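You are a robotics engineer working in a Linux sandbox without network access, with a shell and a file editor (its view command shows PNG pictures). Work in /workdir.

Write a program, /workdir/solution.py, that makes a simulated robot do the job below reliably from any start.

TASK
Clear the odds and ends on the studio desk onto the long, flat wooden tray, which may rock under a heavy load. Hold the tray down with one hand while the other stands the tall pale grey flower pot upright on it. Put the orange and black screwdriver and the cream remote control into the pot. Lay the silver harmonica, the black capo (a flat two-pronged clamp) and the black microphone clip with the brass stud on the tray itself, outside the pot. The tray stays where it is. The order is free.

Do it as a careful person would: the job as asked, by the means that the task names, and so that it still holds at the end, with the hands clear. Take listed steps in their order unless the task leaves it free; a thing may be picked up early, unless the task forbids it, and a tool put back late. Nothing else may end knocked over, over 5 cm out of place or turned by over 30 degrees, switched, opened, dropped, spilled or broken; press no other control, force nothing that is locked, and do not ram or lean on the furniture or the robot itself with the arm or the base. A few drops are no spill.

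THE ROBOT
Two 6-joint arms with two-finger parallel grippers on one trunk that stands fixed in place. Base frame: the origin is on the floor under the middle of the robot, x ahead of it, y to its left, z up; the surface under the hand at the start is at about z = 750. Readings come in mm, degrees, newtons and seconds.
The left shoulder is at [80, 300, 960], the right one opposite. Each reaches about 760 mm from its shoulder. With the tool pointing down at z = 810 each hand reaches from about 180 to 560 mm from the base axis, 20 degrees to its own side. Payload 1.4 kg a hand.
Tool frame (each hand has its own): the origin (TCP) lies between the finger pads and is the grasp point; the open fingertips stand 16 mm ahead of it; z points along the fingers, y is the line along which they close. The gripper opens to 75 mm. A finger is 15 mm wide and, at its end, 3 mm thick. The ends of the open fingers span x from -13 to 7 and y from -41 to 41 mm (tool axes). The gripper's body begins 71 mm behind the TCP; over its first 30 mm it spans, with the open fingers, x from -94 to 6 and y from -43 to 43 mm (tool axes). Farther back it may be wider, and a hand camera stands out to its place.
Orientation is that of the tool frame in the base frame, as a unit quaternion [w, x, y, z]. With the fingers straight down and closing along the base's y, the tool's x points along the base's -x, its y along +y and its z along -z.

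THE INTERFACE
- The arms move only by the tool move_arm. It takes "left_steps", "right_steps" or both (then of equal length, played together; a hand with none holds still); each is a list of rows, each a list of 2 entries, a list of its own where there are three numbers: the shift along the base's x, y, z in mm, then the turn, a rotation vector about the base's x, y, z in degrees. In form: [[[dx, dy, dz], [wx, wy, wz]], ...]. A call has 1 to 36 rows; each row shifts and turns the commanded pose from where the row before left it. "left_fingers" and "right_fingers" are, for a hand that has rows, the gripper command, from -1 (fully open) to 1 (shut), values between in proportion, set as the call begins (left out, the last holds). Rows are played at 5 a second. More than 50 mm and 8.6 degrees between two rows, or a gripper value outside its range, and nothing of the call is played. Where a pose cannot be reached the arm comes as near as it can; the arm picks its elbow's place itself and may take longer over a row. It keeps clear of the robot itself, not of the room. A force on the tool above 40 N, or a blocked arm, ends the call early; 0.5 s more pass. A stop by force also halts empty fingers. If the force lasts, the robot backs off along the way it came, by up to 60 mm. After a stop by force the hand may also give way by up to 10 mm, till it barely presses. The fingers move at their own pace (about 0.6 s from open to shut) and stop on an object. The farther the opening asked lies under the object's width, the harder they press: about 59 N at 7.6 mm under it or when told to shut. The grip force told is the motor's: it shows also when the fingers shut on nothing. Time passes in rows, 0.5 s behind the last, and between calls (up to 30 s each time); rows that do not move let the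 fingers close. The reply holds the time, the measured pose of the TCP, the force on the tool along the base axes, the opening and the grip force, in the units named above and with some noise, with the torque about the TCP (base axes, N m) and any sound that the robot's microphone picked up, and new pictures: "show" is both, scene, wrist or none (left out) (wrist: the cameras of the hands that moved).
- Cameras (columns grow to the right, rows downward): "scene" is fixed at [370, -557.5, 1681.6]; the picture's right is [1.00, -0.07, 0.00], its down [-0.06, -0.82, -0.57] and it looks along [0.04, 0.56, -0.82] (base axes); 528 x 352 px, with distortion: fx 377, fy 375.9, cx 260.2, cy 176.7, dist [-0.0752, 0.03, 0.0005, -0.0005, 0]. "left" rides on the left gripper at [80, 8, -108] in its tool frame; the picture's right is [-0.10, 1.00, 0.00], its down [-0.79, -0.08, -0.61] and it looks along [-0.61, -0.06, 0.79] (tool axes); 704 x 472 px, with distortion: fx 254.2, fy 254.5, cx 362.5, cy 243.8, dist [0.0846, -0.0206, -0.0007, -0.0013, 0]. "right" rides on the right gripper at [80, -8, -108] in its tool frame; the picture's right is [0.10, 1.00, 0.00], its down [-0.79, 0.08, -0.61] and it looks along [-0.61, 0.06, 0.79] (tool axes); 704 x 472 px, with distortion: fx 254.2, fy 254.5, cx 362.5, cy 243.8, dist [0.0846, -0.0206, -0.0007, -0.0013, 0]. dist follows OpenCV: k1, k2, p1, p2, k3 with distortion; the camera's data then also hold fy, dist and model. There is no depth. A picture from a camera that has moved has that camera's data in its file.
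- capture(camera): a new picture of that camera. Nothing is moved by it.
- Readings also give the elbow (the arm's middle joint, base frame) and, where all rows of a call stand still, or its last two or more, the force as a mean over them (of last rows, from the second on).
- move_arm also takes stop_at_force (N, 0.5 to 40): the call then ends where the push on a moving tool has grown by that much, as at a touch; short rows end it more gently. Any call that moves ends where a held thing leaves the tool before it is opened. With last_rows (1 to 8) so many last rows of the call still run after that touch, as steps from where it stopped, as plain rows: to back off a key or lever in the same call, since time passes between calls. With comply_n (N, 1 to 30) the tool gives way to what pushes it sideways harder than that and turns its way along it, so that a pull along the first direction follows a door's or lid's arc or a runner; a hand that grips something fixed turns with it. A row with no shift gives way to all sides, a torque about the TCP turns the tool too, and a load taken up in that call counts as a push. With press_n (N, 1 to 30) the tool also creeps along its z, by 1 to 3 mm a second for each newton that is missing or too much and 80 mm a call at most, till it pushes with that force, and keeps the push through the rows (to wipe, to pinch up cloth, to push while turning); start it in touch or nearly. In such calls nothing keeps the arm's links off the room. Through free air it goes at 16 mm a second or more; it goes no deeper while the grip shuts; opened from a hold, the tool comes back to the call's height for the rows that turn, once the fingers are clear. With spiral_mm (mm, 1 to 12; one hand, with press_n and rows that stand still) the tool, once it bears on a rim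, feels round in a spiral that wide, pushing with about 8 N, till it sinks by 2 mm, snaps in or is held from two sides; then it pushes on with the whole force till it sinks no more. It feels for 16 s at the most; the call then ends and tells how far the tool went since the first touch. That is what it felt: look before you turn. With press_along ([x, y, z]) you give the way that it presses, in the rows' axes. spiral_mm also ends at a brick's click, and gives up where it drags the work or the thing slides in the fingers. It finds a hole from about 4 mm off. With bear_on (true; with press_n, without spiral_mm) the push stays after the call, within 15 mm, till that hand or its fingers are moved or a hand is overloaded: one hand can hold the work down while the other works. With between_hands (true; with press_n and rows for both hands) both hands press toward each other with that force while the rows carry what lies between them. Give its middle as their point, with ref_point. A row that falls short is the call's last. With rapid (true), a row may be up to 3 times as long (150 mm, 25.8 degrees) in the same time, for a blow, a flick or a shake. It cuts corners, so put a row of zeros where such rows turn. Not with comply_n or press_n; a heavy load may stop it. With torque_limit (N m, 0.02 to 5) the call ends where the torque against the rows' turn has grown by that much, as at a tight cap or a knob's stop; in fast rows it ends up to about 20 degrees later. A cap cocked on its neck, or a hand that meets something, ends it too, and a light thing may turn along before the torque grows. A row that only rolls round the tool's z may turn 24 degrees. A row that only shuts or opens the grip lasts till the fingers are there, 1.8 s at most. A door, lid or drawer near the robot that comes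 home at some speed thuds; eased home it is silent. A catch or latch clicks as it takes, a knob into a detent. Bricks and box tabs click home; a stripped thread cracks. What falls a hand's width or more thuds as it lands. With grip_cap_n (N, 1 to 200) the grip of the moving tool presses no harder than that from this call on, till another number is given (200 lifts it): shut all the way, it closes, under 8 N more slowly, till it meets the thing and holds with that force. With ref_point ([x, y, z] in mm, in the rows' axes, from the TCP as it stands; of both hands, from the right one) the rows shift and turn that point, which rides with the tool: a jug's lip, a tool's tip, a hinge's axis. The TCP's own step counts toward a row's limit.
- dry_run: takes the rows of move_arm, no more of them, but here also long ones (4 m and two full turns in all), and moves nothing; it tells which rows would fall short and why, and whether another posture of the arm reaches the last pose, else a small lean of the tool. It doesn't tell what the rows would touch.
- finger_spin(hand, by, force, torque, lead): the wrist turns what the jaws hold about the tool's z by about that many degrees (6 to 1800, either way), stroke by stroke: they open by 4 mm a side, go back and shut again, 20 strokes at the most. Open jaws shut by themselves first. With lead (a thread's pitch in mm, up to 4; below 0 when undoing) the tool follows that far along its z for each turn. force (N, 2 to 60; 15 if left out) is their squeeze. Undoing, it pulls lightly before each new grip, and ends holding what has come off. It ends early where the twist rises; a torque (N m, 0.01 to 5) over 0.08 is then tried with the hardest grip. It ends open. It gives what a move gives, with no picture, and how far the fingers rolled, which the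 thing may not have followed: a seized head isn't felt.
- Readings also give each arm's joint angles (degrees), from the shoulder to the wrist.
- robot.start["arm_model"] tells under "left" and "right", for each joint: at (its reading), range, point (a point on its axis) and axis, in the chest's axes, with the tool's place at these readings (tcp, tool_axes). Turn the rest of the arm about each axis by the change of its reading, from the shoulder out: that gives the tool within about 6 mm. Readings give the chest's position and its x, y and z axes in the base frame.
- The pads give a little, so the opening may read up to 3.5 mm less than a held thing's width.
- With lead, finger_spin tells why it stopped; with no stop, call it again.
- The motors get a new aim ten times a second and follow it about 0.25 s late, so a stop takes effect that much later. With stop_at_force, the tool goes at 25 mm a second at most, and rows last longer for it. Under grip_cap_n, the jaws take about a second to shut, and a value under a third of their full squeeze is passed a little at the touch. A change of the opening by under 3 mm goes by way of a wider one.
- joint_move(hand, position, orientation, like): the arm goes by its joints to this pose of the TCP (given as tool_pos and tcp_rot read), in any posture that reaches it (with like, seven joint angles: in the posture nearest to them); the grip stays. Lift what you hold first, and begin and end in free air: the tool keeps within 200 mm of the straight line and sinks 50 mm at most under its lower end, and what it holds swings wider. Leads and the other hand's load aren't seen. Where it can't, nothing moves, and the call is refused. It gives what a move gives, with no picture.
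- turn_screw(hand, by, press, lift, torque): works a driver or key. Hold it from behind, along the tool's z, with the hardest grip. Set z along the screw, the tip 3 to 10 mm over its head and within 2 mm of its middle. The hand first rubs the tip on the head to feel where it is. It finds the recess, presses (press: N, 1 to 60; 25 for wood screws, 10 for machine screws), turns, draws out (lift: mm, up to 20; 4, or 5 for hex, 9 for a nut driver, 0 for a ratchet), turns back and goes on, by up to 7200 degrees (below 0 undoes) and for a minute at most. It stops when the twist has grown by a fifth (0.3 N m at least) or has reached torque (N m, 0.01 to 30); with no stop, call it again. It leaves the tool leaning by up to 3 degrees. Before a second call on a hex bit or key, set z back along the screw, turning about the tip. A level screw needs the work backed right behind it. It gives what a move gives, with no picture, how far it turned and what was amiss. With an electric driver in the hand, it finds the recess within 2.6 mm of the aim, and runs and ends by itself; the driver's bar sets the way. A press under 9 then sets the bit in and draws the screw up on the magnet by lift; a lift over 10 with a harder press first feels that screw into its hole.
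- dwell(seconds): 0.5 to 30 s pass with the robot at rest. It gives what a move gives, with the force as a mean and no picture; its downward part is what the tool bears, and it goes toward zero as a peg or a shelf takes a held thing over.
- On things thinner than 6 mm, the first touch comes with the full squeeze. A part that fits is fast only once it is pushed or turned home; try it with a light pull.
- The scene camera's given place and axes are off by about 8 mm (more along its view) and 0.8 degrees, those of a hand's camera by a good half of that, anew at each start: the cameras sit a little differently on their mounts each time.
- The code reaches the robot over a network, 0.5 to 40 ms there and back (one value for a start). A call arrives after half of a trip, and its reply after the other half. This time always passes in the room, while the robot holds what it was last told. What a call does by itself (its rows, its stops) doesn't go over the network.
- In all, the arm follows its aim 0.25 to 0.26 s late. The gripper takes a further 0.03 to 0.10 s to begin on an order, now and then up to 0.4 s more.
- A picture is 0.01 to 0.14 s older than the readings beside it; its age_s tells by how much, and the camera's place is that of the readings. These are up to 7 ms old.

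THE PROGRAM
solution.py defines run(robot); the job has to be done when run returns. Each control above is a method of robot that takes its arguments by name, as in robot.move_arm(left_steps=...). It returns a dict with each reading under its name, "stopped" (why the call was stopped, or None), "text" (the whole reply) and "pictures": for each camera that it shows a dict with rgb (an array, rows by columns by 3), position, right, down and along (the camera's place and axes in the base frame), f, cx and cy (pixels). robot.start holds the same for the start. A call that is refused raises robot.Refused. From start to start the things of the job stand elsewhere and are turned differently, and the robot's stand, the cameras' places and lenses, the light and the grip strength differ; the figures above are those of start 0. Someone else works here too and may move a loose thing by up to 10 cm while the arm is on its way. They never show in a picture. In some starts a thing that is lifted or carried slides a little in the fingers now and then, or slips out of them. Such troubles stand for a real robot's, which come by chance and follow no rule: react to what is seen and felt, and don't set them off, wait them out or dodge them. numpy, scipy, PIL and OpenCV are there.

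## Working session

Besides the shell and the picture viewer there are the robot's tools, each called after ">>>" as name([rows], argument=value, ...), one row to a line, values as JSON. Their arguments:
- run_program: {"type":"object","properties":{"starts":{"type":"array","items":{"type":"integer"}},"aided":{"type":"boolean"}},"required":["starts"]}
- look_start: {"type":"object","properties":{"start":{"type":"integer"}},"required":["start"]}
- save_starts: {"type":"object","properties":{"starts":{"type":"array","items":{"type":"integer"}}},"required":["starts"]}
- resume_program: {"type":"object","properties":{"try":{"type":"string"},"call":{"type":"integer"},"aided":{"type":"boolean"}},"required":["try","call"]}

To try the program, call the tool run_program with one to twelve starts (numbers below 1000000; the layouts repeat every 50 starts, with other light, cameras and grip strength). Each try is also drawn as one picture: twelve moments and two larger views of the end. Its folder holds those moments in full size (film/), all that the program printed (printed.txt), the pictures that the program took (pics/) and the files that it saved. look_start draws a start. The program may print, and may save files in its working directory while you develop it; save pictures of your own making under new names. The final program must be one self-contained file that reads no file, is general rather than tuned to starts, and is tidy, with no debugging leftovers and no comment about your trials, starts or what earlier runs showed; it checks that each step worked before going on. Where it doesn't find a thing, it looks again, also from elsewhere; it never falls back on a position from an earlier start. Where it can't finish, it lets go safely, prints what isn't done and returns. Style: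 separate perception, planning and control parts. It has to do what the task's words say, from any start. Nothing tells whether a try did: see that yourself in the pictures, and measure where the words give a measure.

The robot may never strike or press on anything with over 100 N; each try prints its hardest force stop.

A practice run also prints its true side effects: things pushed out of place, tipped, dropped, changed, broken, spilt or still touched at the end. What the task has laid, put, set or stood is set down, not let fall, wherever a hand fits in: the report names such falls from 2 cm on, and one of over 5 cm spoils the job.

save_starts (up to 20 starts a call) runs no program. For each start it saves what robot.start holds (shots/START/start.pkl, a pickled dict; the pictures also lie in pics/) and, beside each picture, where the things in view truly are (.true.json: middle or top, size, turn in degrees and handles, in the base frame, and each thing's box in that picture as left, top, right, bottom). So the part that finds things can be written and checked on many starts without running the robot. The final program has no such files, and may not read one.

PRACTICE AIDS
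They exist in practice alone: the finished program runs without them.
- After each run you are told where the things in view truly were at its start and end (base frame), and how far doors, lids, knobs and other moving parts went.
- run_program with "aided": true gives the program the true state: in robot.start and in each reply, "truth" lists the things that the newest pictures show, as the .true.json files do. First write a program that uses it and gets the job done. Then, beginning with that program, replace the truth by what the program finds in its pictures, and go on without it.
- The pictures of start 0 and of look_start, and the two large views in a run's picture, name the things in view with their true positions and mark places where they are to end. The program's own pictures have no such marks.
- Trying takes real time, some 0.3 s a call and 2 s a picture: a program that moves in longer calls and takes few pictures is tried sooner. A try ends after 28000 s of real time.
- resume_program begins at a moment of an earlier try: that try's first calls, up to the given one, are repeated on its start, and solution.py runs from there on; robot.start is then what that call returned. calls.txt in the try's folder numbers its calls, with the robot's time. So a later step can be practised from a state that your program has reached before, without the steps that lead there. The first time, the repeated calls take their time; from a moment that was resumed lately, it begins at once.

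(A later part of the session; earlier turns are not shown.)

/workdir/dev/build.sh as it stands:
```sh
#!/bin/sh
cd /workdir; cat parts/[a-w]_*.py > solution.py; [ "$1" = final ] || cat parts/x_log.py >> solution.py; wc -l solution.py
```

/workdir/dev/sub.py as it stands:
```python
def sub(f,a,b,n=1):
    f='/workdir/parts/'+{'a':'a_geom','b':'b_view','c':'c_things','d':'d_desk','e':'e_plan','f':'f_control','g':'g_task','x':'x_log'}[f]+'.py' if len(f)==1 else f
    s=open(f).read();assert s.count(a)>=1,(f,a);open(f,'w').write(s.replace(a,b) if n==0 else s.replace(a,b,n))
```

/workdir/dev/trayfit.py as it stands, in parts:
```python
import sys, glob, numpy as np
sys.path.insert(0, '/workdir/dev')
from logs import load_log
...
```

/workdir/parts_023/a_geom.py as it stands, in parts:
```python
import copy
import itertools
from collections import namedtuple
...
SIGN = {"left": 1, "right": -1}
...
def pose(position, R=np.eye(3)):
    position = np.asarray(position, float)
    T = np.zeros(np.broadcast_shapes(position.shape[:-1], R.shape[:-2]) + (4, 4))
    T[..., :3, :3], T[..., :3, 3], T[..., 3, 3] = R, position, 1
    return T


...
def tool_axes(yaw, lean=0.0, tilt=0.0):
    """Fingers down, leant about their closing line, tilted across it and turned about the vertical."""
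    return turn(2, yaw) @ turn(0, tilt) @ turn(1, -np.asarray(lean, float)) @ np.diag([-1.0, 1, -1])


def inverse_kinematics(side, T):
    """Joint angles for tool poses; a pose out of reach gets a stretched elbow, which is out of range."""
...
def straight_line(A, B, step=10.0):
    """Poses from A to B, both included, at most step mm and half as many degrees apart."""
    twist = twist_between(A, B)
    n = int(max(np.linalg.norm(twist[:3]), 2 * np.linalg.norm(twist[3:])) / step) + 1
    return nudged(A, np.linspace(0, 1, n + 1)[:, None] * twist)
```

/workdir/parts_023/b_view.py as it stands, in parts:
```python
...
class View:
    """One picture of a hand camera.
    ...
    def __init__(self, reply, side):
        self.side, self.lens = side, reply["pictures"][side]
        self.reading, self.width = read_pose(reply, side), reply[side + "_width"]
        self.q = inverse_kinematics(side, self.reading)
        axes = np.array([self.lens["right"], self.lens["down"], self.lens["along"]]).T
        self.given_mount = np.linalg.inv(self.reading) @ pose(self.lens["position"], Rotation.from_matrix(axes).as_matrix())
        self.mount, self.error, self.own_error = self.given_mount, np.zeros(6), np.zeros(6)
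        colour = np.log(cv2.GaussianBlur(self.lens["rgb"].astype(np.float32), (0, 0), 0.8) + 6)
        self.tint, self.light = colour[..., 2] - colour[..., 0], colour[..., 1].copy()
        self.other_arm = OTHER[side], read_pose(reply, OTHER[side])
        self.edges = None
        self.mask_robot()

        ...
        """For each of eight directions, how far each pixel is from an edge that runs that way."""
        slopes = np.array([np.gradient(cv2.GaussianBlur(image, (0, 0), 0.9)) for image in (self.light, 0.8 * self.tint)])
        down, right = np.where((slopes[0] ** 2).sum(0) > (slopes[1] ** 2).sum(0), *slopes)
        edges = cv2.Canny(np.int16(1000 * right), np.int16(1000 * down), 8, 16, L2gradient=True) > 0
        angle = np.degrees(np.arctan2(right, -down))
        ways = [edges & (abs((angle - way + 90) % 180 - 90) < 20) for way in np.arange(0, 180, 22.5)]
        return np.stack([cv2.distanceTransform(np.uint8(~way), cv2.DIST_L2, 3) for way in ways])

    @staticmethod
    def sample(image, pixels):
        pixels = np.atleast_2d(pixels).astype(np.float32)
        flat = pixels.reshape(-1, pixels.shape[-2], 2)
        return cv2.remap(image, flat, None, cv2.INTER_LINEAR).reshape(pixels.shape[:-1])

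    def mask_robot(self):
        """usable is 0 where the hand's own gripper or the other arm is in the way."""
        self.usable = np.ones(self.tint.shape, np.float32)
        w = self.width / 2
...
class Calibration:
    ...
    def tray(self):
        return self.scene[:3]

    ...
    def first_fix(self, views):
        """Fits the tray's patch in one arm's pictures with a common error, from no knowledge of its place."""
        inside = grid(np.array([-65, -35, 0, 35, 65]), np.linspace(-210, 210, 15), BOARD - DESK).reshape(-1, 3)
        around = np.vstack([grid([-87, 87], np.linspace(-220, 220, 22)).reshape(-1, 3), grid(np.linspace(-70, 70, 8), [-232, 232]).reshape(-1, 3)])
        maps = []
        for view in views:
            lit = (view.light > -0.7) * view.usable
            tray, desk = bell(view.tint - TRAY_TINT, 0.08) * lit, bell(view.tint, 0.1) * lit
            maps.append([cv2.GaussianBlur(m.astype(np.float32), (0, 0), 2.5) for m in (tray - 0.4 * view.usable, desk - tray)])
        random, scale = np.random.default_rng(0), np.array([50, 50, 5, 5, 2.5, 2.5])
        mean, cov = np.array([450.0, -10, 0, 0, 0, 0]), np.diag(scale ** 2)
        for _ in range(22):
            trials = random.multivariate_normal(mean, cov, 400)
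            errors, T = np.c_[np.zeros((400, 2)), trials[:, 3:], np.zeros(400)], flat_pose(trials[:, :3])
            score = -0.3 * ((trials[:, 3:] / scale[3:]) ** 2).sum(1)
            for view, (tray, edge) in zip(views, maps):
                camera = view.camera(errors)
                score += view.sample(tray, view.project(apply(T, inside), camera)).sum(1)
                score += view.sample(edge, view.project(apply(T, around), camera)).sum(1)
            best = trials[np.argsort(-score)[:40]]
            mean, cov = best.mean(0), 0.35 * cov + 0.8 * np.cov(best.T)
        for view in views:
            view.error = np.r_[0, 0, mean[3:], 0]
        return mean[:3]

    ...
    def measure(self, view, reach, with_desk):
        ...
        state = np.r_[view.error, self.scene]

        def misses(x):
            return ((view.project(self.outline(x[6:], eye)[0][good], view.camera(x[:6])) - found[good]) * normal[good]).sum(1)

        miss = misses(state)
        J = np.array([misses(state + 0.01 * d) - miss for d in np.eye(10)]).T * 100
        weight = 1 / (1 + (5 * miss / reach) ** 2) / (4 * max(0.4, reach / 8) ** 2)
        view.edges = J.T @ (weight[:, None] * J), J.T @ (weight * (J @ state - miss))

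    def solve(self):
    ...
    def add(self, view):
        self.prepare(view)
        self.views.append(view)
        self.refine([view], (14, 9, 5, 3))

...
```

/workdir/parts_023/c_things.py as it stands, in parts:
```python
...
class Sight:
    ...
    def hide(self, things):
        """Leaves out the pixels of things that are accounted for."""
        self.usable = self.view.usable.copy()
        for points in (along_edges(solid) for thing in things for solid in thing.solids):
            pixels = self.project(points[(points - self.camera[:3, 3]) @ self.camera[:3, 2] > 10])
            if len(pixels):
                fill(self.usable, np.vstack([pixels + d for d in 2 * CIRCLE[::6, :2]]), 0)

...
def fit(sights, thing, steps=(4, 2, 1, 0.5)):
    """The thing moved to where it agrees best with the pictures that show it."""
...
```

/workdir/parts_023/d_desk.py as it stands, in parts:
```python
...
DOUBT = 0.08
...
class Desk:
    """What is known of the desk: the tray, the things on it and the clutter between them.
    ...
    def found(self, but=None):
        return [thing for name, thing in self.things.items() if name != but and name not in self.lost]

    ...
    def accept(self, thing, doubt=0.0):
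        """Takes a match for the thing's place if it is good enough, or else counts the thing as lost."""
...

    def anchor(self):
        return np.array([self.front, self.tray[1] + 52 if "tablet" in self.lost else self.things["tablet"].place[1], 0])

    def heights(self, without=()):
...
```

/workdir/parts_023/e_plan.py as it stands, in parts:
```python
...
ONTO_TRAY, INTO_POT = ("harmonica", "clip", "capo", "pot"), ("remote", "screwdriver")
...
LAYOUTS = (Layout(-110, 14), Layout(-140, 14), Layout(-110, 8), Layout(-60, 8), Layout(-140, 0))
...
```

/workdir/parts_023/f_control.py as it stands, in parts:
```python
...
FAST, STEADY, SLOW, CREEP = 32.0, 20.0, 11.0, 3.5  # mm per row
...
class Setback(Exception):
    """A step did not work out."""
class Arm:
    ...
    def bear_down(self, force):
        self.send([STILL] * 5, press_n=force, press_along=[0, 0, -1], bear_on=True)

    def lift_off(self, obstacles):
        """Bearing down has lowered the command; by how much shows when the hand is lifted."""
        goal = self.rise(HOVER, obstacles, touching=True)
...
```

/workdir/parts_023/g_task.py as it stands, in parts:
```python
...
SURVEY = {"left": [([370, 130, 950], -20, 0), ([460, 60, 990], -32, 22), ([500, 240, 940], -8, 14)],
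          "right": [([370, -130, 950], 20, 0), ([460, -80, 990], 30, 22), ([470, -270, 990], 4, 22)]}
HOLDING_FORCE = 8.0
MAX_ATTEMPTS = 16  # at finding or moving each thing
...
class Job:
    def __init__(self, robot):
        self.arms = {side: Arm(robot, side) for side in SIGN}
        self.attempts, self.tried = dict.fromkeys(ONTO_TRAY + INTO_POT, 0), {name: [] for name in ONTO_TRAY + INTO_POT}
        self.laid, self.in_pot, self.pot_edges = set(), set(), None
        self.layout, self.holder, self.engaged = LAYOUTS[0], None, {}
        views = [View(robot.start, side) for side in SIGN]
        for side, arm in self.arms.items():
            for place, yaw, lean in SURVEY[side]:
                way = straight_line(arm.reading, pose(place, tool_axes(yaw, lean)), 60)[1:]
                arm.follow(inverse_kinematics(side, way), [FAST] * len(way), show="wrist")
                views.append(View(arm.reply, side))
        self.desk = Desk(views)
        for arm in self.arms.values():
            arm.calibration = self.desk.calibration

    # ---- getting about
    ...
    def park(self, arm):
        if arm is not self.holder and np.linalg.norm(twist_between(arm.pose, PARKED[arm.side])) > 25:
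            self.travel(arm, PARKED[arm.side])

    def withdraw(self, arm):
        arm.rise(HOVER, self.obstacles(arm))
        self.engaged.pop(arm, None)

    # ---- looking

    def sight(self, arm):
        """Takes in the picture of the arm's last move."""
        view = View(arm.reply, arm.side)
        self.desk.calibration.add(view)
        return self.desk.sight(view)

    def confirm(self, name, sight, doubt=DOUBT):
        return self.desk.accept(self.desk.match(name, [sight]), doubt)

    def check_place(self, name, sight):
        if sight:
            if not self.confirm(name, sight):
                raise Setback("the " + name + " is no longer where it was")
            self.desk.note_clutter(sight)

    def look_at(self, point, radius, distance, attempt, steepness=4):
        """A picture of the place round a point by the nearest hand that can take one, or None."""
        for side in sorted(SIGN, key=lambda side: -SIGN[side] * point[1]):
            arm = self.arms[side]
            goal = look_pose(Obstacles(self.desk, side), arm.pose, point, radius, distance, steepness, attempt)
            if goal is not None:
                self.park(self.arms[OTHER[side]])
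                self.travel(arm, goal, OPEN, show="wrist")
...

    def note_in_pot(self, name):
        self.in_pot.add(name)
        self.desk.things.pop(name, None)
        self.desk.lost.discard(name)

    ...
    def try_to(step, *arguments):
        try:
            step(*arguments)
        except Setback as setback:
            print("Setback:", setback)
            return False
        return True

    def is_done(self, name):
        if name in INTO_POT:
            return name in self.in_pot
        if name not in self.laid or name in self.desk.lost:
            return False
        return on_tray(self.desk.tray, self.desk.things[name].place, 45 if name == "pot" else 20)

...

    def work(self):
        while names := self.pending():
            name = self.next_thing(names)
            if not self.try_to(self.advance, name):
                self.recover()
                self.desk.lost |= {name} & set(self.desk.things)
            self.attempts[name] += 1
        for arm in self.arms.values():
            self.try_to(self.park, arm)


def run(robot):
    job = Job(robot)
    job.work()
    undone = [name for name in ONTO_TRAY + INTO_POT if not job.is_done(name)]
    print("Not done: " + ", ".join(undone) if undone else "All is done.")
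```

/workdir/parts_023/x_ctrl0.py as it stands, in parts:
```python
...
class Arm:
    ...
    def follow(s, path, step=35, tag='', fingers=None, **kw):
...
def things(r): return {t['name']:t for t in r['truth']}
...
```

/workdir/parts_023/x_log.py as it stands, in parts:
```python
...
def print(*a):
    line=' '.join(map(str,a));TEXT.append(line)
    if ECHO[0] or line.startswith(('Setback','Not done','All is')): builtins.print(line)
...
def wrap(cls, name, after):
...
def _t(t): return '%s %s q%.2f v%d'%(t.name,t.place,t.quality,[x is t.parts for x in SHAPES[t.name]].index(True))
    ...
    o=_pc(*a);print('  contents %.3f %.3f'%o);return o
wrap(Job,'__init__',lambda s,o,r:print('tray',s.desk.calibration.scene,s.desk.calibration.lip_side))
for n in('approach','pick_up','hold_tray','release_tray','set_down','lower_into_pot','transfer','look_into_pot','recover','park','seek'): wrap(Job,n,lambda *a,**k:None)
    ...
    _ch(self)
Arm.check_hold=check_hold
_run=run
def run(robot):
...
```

```bash
cd /workdir && export OMP_NUM_THREADS=1 OPENBLAS_NUM_THREADS=1 && cat dev/sub.py && cat > dev/e24.py <<'EOF'
import sys; sys.path.insert(0, '/workdir/dev')
from sub import sub
sub('a', 'import copy\n', '''"""Clears the odds and ends on the studio desk onto the tray, with two arms and their hand cameras.

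The parts, in order: geometry, perception (pictures, calibration, things, the desk's plan), planning (grasps,
places, free ways), control (one soft arm), and the job, which checks each step and recovers from setbacks.
"""

import copy
''')
sub('b', "        self.edges = None\n", "        self.edges, self.edge_counts = None, (0, 0)\n")
sub('b', "        view.edges = J.T @ (weight[:, None] * J), J.T @ (weight * (J @ state - miss))\n",
 "        view.edges = J.T @ (weight[:, None] * J), J.T @ (weight * (J @ state - miss))\n"
 "        view.edge_counts = (abs(miss[~is_desk[good]]) < 1).sum(), view.sample(view.usable, pixels[~is_desk]).sum()\n")
sub('b', '''    @staticmethod
    def desk_samples(''', '''    def shows_tray(self):
        """Whether each hand's pictures show a fair share of the tray's edges where they are reckoned to be."""
        counts = [np.sum([view.edge_counts for view in self.views if view.side == side], 0) for side in SIGN]
        return all(found > 0.3 * expected for found, expected in counts)

    @staticmethod
    def desk_samples(''')
sub('b', "from no knowledge of its place.", "searching the space in front of the robot.")
sub('d', '''    def anchor(self):
        return np.array([self.front, self.tray[1] + 52 if "tablet" in self.lost else self.things["tablet"].place[1], 0])
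''', '''    def verify(self, name, sight):
        """Counts a thing as lost unless the picture shows it about where it was."""
        sight.hide(self.found(name))
        self.accept(fit([sight], self.things[name]), DOUBT)

    def is_recognised(self):
        """Whether the two landmarks, the tray and the tablet, have been found."""
        return self.calibration.shows_tray() and self.accept(self.things["tablet"], DOUBT)

    def anchor(self):
        return np.array([self.front, self.things["tablet"].place[1], 0])
''')
sub('f', '''press_along=[0, 0, -1], bear_on=True)
''', '''press_along=[0, 0, -1], bear_on=True)
        if not self.reply.get(self.side + "_still pressing with"):
            raise Setback("the " + self.side + " hand does not bear down")
''')
sub('g', '''HOLDING_FORCE = 8.0''', '''SURVEY_SHIFTS = ([0, 0, 0], [-25, 0, 10], [-10, 20, -15])  # for the first survey, and for those that repeat it
HOLDING_FORCE = 8.0''')
sub('g', '''        self.layout, self.holder, self.engaged = LAYOUTS[0], None, {}
        views = [View(robot.start, side) for side in SIGN]
        for side, arm in self.arms.items():
            for place, yaw, lean in SURVEY[side]:
                way = straight_line(arm.reading, pose(place, tool_axes(yaw, lean)), 60)[1:]
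                arm.follow(inverse_kinematics(side, way), [FAST] * len(way), show="wrist")
                views.append(View(arm.reply, side))
        self.desk = Desk(views)
        for arm in self.arms.values():
            arm.calibration = self.desk.calibration
''', '''        self.start, self.desk, self.layout = robot.start, None, LAYOUTS[0]
        self.holder, self.engaged = None, {}  # the arm that holds the tray, and the grasp of each arm that is at a thing
''')
sub('g', '''    # ---- looking

''', '''    # ---- looking

    def survey(self, shift):
        """Looks over the whole desk with both hands."""
        views = [View(self.start, side) for side in SIGN]
        for side, arm in self.arms.items():
            for place, yaw, lean in SURVEY[side]:
                way = straight_line(arm.reading, pose(np.add(place, shift), tool_axes(yaw, lean)), 60)[1:]
                arm.follow(inverse_kinematics(side, way), [FAST] * len(way), show="wrist")
                views.append(View(arm.reply, side))
        self.desk = Desk(views)
        if not self.desk.is_recognised():
            raise Setback("the tray and the desk were not recognised")
        for arm in self.arms.values():
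            arm.calibration = self.desk.calibration

''')
sub('g', '''    def note_in_pot(self, name):''', '''    def look_over_tray(self):
        """Checks that what has been laid beside the pot still lies there."""
        laid = [self.desk.things[name] for name in ONTO_TRAY if name != "pot" and self.is_done(name)]
        sight = laid and self.look_at(np.mean([thing.pose[:3, 3] for thing in laid], 0), 100, 230, 0, 10)
        for thing in laid if sight else ():
            self.desk.verify(thing.name, sight)

    def note_in_pot(self, name):''')
sub('g', '''    def work(self):
        while names''', '''    def clear_up(self):
        while names''')
sub('g', '''            self.attempts[name] += 1
        for arm in self.arms.values():
            self.try_to(self.park, arm)
''', '''            self.attempts[name] += 1

    def work(self):
        if any(self.try_to(self.survey, shift) for shift in SURVEY_SHIFTS):
            self.clear_up()
            self.try_to(self.look_over_tray)
            self.clear_up()
            for arm in self.arms.values():
                self.try_to(self.park, arm)
''')
sub('x', "wrap(Job,'__init__',lambda s,o,r:print('tray',s.desk.calibration.scene,s.desk.calibration.lip_side))",
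 "wrap(Job,'survey',lambda s,o,r:print('tray',s.desk.calibration.scene,s.desk.calibration.lip_side,[np.sum([v.edge_counts for v in s.desk.calibration.views if v.side==d],0) for d in SIGN]))\n"
 "wrap(Desk,'verify',lambda s,o,n,si:print('  verify',_t(s.things[n]),'LOST' if n in s.lost else ''))")
sub('x', "Arm.check_hold=check_hold\n", "")
EOF
python3 dev/e24.py && sh dev/build.sh && grep -n "" parts/[a-g]_*.py | awk -F: '{l=$0; sub(/^[^:]*:[^:]*:/,"",l); if (length(l)>120) print substr($1,7,1) ":" $2 ":" l}'; cat dev/fake.py | head -70
```

```text
def sub(f,a,b,n=1):
    f='/workdir/parts/'+{'a':'a_geom','b':'b_view','c':'c_things','d':'d_desk','e':'e_plan','f':'f_control','g':'g_task','x':'x_log'}[f]+'.py' if len(f)==1 else f
    s=open(f).read();assert s.count(a)>=1,(f,a);open(f,'w').write(s.replace(a,b) if n==0 else s.replace(a,b,n))
1907 solution.py
a:72:    return np.concatenate([B[..., :3, 3] - A[..., :3, 3], to_rotvec(B[..., :3, :3] @ np.swapaxes(A[..., :3, :3], -1, -2))], -1)
a:116:    axes = np.stack([-s * base[..., 2], base[..., 1], base[..., 1], base[..., 1], -s * link[..., 0], -s * tool[..., 2]], -2)
b:12:    links = [elbow + f * (flex - elbow) for f in (0, 0.3, 0.55, 0.8, 1)] + [wrist, wrist + 45 * motor, wrist + 80 * motor]
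b:14:    hand = apply(T, [[-44, 0, -115], [-44, 0, -145], [-44, 0, -180], [5, 0, -112], [30, 0, -114], [55, 0, -114], [82, 0, -113]])
b:61:        self.given_mount = np.linalg.inv(self.reading) @ pose(self.lens["position"], Rotation.from_matrix(axes).as_matrix())
b:89:        rays = cv2.undistortPoints(pixels.reshape(-1, 1, 2), matrix, np.array(lens["dist"], float)).reshape(pixels.shape)
b:95:        slopes = np.array([np.gradient(cv2.GaussianBlur(image, (0, 0), 0.9)) for image in (self.light, 0.8 * self.tint)])
b:112:        parts = [np.array([[9, s * (w - 2), 19], [9, s * (w + 5), 19], [-16, s * (w - 2), 16], [-60, s * (w - 3), -20], [10, s * (w + 18), -25],
b:113:                           [10, s * (w + 29), -60], [10, s * (w - 3), -60], [-94, s * (w - 3), -60], [10, s * (w + 25), -76]]) for s in (-1, 1)]
b:124:                cv2.fillConvexPoly(self.usable, cv2.convexHull(self.project(centre + radius * BALL).astype(np.int32)), 0)
b:132:FINGER_EDGES = np.array([[[0, 1.0, 15], [-2.5, 0.8, 13.5], [-5, 0.6, 12], [-10, 0.8, 8], [-16, 0.5, 0], [-22, 1.3, -4], [-28, 1.9, -9]],
b:133:                         [[5, 4.7, 14], [5, 5.4, 10], [5, 6.3, 5], [5, 7.1, 0], [5, 8.2, -6], [5, 9.7, -12], [5, 12.3, -18]]])
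b:148:        scores = sum(np.tanh(2 * (View.sample(image, outside) - View.sample(image, inside))).mean(1) for image in images)
b:158:    shifts = [np.radians(np.cross(axes, tcp - points)), np.radians(np.cross(unit, tcp - points[..., :1, :])), unit, none]
b:187:                    true_pose = flat_pose(self.tray) @ np.linalg.inv(flat_pose(place)) @ nudged(view.reading, view.error)
b:217:        """Fits the tray's patch in one arm's pictures with a common error, searching the space in front of the robot."""
b:219:        around = np.vstack([grid([-87, 87], np.linspace(-220, 220, 22)).reshape(-1, 3), grid(np.linspace(-70, 70, 8), [-232, 232]).reshape(-1, 3)])
b:224:            maps.append([cv2.GaussianBlur(m.astype(np.float32), (0, 0), 2.5) for m in (tray - 0.4 * view.usable, desk - tray)])
b:275:        found = pixels + normal * (steps[k] + 0.25 * np.clip((a - c) / np.minimum(a - 2 * b + c, -1e-9), -2, 2))[:, None]
b:281:            return ((view.project(self.outline(x[6:], eye)[0][good], view.camera(x[:6])) - found[good]) * normal[good]).sum(1)
c:34:    walls = [np.vstack([radius * arc[k:k + 3] + [x, 0, 0] for x in (-27.5, 27.5) for radius in (14, 17.5)]) for k in range(0, 10, 2)]
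c:69:    return tuple(np.clip(np.round((points[..., k] - PLAN_ORIGIN[k]) / CELL), 0, PLAN.shape[k] - 1).astype(int) for k in (0, 1))
c:84:        self.name, self.parts, self.place, self.ground, self.quality = name, parts, np.array(place, float), ground, quality
c:114:                      "metal": (1 - wood) * (1 - warm) * (1 - 0.7 * ramp(tint, 0.55, 0.65) * ramp(-light, 0.1, 0.5)) * (1 - 0.4 * dark),
c:116:                      "cream": neutral * ramp(light, -0.3, 0.1), "grey": neutral * ramp(light, -0.9, -0.5) * ramp(-tint, -0.85, -0.7)}
c:118:        self.looks["plain"] = ramp(tint, 0.25, 0.4) * ramp(-tint, -0.95, -0.8) * ramp(view.light, -1.5, -1.1) * ramp(self.edge_distances.min(0), -2, 2)
c:135:        return self.view.sample(self.usable, self.project(np.vstack([along_edges(solid) for solid in thing.solids]))).mean()
c:145:        """Matching and usable pixels of the thing's outline, of the ground in a band round it, and of each of its looks."""
c:180:    sights = sorted((s for share, s in seen if share > 0.3), key=lambda s: np.linalg.norm(s.camera[:3, 3] - thing.pose[:3, 3]))[:4]
c:184:    ways = np.array([[1, 0, 0], [0, 1, 0], [0, 0, 70 / length]])[:2 if thing.name in UPRIGHT else 3] @ turn(2, thing.place[2]).T
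c:208:    return (edges * rim_seen).sum(1) / np.maximum(rim_seen.sum(1), 36) * (plain * mouth_seen).sum(1) / np.maximum(mouth_seen.sum(1), 24)
c:230:    levels = [(radius, POT_FLOOR) for radius in range(12, 52, 4)] + [(52 + height / 16, height) for height in range(14, 110, 8)]
c:231:    rings = sight.project(apply(pot.pose, np.concatenate([radius * circle + height * UP for radius, height in levels]))).reshape(len(levels), -1, 2)
c:235:    mouth = sight.project(apply(pot.pose, np.concatenate([radius * circle + POT_HEIGHT * UP for radius in range(4, 66, 4)])))
c:246:        weight = View.sample(sight.usable, pixels) * np.clip(rays[..., 2], 0, None) ** 3 / (rays ** 2).sum(-1) ** 2.5 * 9e4
c:271:        kernels = {look: sum(weights[k] * (labels == k + 1) for k in range(len(looks)) if looks[k] == look) for look in maps}
c:272:        scores.append(sum(cv2.filter2D(maps[look], -1, 4 * cv2.resize(kernels[look], (size, size), interpolation=cv2.INTER_AREA)) for look in maps))
c:278:        scores[np.ix_(alike, np.arange(max(i - 5, 0), min(i + 6, len(spots))), np.arange(max(j - 5, 0), min(j + 6, spots.shape[1])))] = 0
c:284:    rough = [fit(sights, thing, (4,)) for parts in SHAPES[name] for thing in candidates(sights, name, parts, tray, allowed, 4)]
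d:9:EQUIPMENT = [((278, 395), (-122, 126), 35), ((297, 395), (-122, 126), 50), ((312, 395), (-122, 126), 80), ((345, 395), (-122, 126), 112),
d:10:             ((372, 900), (-900, 900), 50), ((470, 900), (-900, 900), 700), ((165, 900), (325, 900), 50), ((60, 900), (480, 900), 250),
d:45:        return in_range * np.stack([View.sample(image, sight.project(PLAN + (DESK + level) * UP)) for level, _ in CLUTTER_LEVELS])
d:61:        """For each cell, how likely a thing is there: on the desk, not amid something much wider, and on wood if it has moved."""
d:62:        cells = (PLAN[..., 0] > self.front) & (PLAN[..., 0] < self.front + 400) & (abs(PLAN[..., 1] - self.tray[1]) < 560)
d:123:        solids = [apply(flat_pose(self.tray, 0.0), box_corners(x, long, [top])) for x, top in (((-75, 75), BOARD), (lip, LIP))]
d:125:        solids += [solid for name, thing in self.things.items() if name not in (*UPRIGHT, *without) for solid in thing.solids]
e:12:# Sections of a finger: their place along the tool's z, the x of their back, their thickness, and the clearance they need.
e:13:FINGER = np.array([(-58, -94, 25, 7), (-38, -67, 19, 5), (-18, -40, 13, 4), (0, -18, 7.5, 3.5), (8, -12, 5, 3), (16, -7, 3, 3)])
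e:23:    points.append(np.vstack([box_corners((-94, -60, -25, 8), (-17, 17), [-62]), box_corners((-94, -43, 8), (-50, 50), (-80, -101))]))
e:30:        return np.vstack([(POT_FOOT + (POT_RADIUS - POT_FOOT) * f) * CIRCLE[::2] + f * POT_HEIGHT * UP for f in (0, 0.2, 0.6, 1)])
e:48:        layers = [cv2.distanceTransform((heights < below + 0.6).astype(np.uint8), cv2.DIST_L2, 5) for below in [DESK, *self.TOPS[:-1]]]
e:52:        self.centres = np.vstack([centres[[1, 2, 4, 5, 7, 10, 15]], apply(other, [[-5, 0, -10], [-40, 0, -65]]), BOOM_MICROPHONE[0] + desk.anchor()])
e:59:        distance = np.sqrt((self.layers[i, j, first:] ** 2 + np.maximum(points[..., 2:] - self.TOPS[first:], 0) ** 2).min(-1))
e:65:            outside = np.linalg.norm(points[..., :2] - self.pot.place[:2], axis=-1) - np.interp(height, [0, POT_HEIGHT], [POT_FOOT, POT_RADIUS])
e:85:        """The least gap as a multiple of the gap needed; fingers and load may touch the ground, and get by with less."""
e:95:        return (np.linalg.norm(centres[..., None, :] - self.centres, axis=-1) - self.radii - radii[:, None]).min((-1, -2))
e:141:        nodes = np.where(random.random((900, 1)) < 0.6, inverse_kinematics(side, moved), nodes + size * random.normal(size=(900, 6)) * 28)
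e:146:        costs = np.linalg.norm(places[:, None] - places, axis=-1) + 2 * np.linalg.norm(nodes[:, None] - nodes, axis=-1) + 20 + 2 * too_high
e:177:MAX_SLANT, MAX_FALL = {"remote": 38.0, "screwdriver": 26.0}, 115.0  # of a thing that is let go in the pot, which the hand can't enter
e:200:        return Grasp(self.side, thing, thing.pose @ np.linalg.inv(self.thing.pose) @ self.pose, self.skew, self.width, self.opening, self.score)
e:222:        room[fits] = np.minimum(room[fits], 1.3 * obstacles.room(shifted(T[able[fits]], above * UP), width, load, ground, open_pot))
e:244:    choices = options([-24, -12, 0, 12, 24] if thing.name == "capo" else [-10, 0, 10], [0, 180], np.arange(-30, 43, 6), np.arange(-28, 29, 4))
e:245:    for (x, y, direction, width, widest, height, worth), narrowing in itertools.product(GRIPS[thing.name], NARROWER ** np.arange(3)):
e:249:        bite = height - (width / 2 + 3 + (width / 2) * (thing.name in ("remote", "harmonica"))) * abs(np.sin(np.radians(tilt)))
e:250:        play = opening * np.cos(np.radians(tilt)) - width / np.cos(np.radians(skew)) - 12 * abs(np.tan(np.radians(skew)))
e:252:        T = grip_poses(thing, x, mirror * y, thing.place[2] + mirror * direction + skew + flip, lean, tilt, height, opening)
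e:260:        score -= 2 * ramp(-in_picture(shifted(T, HOVER * UP) @ desk.calibration.mounts[obstacles.side], apply(thing.pose, outer_points(thing))), -0.6, -0.2)
e:272:    T = pose(apply(pot.pose, [[0, 0, POT_HEIGHT - POT_GRIP_DEPTH]]) + (POT_RADIUS - 4) * edge[:, None] * turn(2, yaw)[..., 1], tool_axes(yaw, lean))
e:300:    able = (inside > 10) & (from_pot > 15) & (obstacles.apart(apply(flat_middle(obstacles.desk), outline)).min(1) >= layout.gap)
e:309:    to_hand = turn(2, turns - obstacles.desk.tray[2]) @ ((grasp.pose - grasp.thing.pose)[:3, 3] * [1, 1, 0]) / POT_RADIUS
e:310:    T, score = set_downs(obstacles, grasp, [-4.0 * obstacles.desk.calibration.lip_side, layout.pot_spot, 0] - POT_SWING * to_hand, turns)
e:317:    x, y, yaw, lean = options([-40, -20, 0, 20, 40], SIGN[obstacles.side] * np.arange(20, 201, 10), np.arange(-60, 61, 15), [-8, 0, 8, 16])
e:320:    score = merit(obstacles, T, 0, HOVER, ground=BOARD) + np.minimum(abs(y - layout.pot_spot), 280) / 100 - abs(x) / 80 - abs(lean) / 40 - abs(yaw) / 150
e:325:    """How far above the pot's foot each tool pose has to stay, lowered straight down, for hand and load to clear the pot."""
e:328:    points, margins = apply(T, np.vstack([hand, camera, grasp.load])), np.r_[margins, [8] * len(camera), [8] * len(grasp.load)] + 2
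e:338:    end = np.array([corners[:, 0].max() * (1 if np.linalg.inv(grasp.in_hand)[0, 3] < 0 else -1), 0, corners[:, 2].mean()])
e:341:    R = from_rotvec(slant[:, None] * turn(2, random.uniform(0, 360, n))[..., 0]) @ Rotation.align_vectors([-UP], [axis])[0].as_matrix()
e:347:    T, cost = (pose(pot.pose[:3, 3], turn(2, yaws)) @ T[able, None]).reshape(-1, 4, 4), np.repeat((fall / 80 + slant / 100)[able], 24)
e:359:            if obstacles.reach(way).min() > 0 and obstacles.room(way, grasp.width + 16, grasp.load, open_pot=True).min() >= 1:
e:378:    length_used = np.ptp(apply(np.linalg.inv(flat_middle(obstacles.desk)) @ T, grasp.load)[:, 1]) * (grasp.thing.name != "pot")
e:396:                if grasp.score + score > best_score and route(rest, shifted(grasp.pose, LIFT * UP), way[0], grasp.width, grasp.load) is not None:
e:414:    """An order and a layout for the things that go on the tray; at need one of those laid already is moved to make room."""
e:415:    layouts = list(dict.fromkeys(layout if "pot" in names else layout._replace(pot_spot=present.pot_spot) for layout in LAYOUTS))
e:434:    score = merit(obstacles, T, OPEN, 0) + 3 * in_picture(T @ mount, point + radius * CIRCLE) - steepness * rays[:, 2] + attempt * random.random(n)
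f:64:        commands = np.vstack([inverse_kinematics(self.side, self.command), np.add(path, play) - self.sag(path) + self.bias])
f:67:        lengths = np.linalg.norm(twists[:, :3], axis=1) / pace, np.linalg.norm(twists[:, 3:], axis=1) / np.minimum(6, pace / 3)
f:70:        T = np.concatenate([self.command[None], forward_kinematics(self.side, np.stack([np.interp(ticks, times, c) for c in commands.T], 1))])
f:73:            self.send(rows[first:first + 36], opening if first == 0 else None, show=show if show and first + 36 >= len(rows) else "none")
f:106:        """Whether something has kept the tool from a goal below it; unlike that, friction yields to a little more push."""
g:22:        self.holder, self.engaged = None, {}  # the arm that holds the tray, and the grasp of each arm that is at a thing
g:32:            legs = [route(obstacles, a, b, max(arm.width, opening or 0), held and held.load, urgent=True) for a, b in zip(stops, stops[1:])]
g:38:        arm.move(way, FAST if held is None else SLOW if held.thing.name == "pot" else STEADY, opening=opening, **options)
g:135:        """Brings a hand over a thing; gives the grasp that fits the picture from there, and the way down to the thing's place."""
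g:138:            if count == 0 and name != "pot" and (grasp is None or grasp.score < 0):  # gaps show best from straight above
g:139:                self.check_place(name, self.look_at(self.desk.things[name].pose[:3, 3], 70, 190, self.attempts[name], 20))
g:152:            needed = min(0.7, self.obstacles(arm).room(grasp.pose, grasp.opening, None, grasp.thing.ground, True) - 0.1 * (count + 1))
g:155:            if grasp and obstacles.reach(grasp.pose[None]) > -1 and obstacles.room(grasp.pose, grasp.opening, None, grasp.thing.ground, True) > needed:
g:293:        """What is lost comes first, the pot before all; then what goes on the tray, in an order that leaves room for all."""
g:294:        lost, for_tray = [name for name in SHAPES if name in names and name in self.desk.lost], [name for name in names if name in ONTO_TRAY]
# kinematic stand-in with perception stubbed, only to catch errors and planning gaps before a try
import sys,pickle,numpy as np,builtins,time
import world
def fake(k,quiet=False,moves=None):
    g={'__name__':'sol'};exec(compile(open('/workdir/solution.py').read(),'/workdir/solution.py','exec'),g)
    for n in('Desk','Thing','SHAPES'): setattr(world,n,g[n])
    D=world.layout(k);C=D.calibration;C.error=lambda s,q:np.zeros(6);start=world.getlog(world.SURVEYS[0])[0][1]
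    C.mounts={s:g['View'](start,s).given_mount for s in g['SIGN']};truth=dict(D.things);jobs=[]
    if moves: moves(D,g);truth=dict(D.things)
    class Robot:
        replay=True;Refused=KeyError
        def __init__(s): s.start=start;s.T={h:g['read_pose'](start,h) for h in g['SIGN']};s.w={h:75 for h in s.T};s.t=0
        def move_arm(s,**a):
            r=dict(start)
            for h in s.T:
                arm=jobs[0].arms[h]
                for u,v in a.get(h+'_steps',[]):
                    assert np.linalg.norm(u)<=50 and np.linalg.norm(v)<=8.6,(u,v)
                    s.T[h]=g['nudged'](s.T[h],np.r_[u,v]);s.t+=.2
                q=g['inverse_kinematics'](h,s.T[h]);q=q+arm.sag(q);T=g['forward_kinematics'](h,q)
                if g['joint_margin'](q)<-5: print('LIMIT',k,h,q)
                if h+'_fingers' in a: s.w[h]=(1-a[h+'_fingers'])*37.5 or getattr(s,'expect',0)*(not getattr(s,'hold',0))
                P=g['apply'](T,np.vstack([g['hand_points'](s.w[h])[0]]+([arm.held.load] if arm.held else [])))
                low=(P[:,2]-np.where(g['on_tray'](C.tray,P),758,750)).min();T[2,3]-=min(low,0)
                x,y,z,w=g['Rotation'].from_matrix(T[:3,:3]).as_quat();r[h+'_tcp_rot']=[w,x,y,z];r[h+'_tool_pos']=T[:3,3];r[h+'_width']=s.w[h]
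            r['time_s']=s.t;return r
    R=Robot();J=g['Job'];init=J.__init__
    def hook(s,r): jobs.append(s);init(s,r)
    J.__init__=hook;g['Desk'].note_clutter=lambda s,v:None;J.sight=lambda s,a:True
    def match(s,n,*a): t=s.things[n];t.quality=.9;return t
    g['Desk'].match=match;g['Desk']=lambda v:D;D.lost=set();D.other_seen=D.other_seen.copy()
    g['pot_contents']=lambda s,p:(float('screwdriver' in D.lost),1+float('remote' in D.lost))
    grip=g['Arm'].grip
    def gr(s,grasp): R.expect=grasp.width;grip(s,grasp);R.expect=0
    g['Arm'].grip=gr
    for t in D.things.values(): t.quality=.9
    lines=[]
    if quiet: g['print']=lambda *a:lines.append(' '.join(map(str,a)))
    t0=time.time();g['run'](R)
    if quiet: print(k,'%ds'%(time.time()-t0),' | '.join(l for l in lines if l.startswith(('Set','Not','All','LIM') if quiet>1 else('plan','Set','Not','All','LIM'))).replace('plan ',''),flush=True)
    return g,jobs[0]
def job(k): fake(int(k),int(sys.argv[1]))
if __name__=='__main__':
    import cv2;cv2.setNumThreads(1)
    from multiprocessing import Pool
    with Pool(2) as p: p.map(job,sys.argv[2:],1)
```

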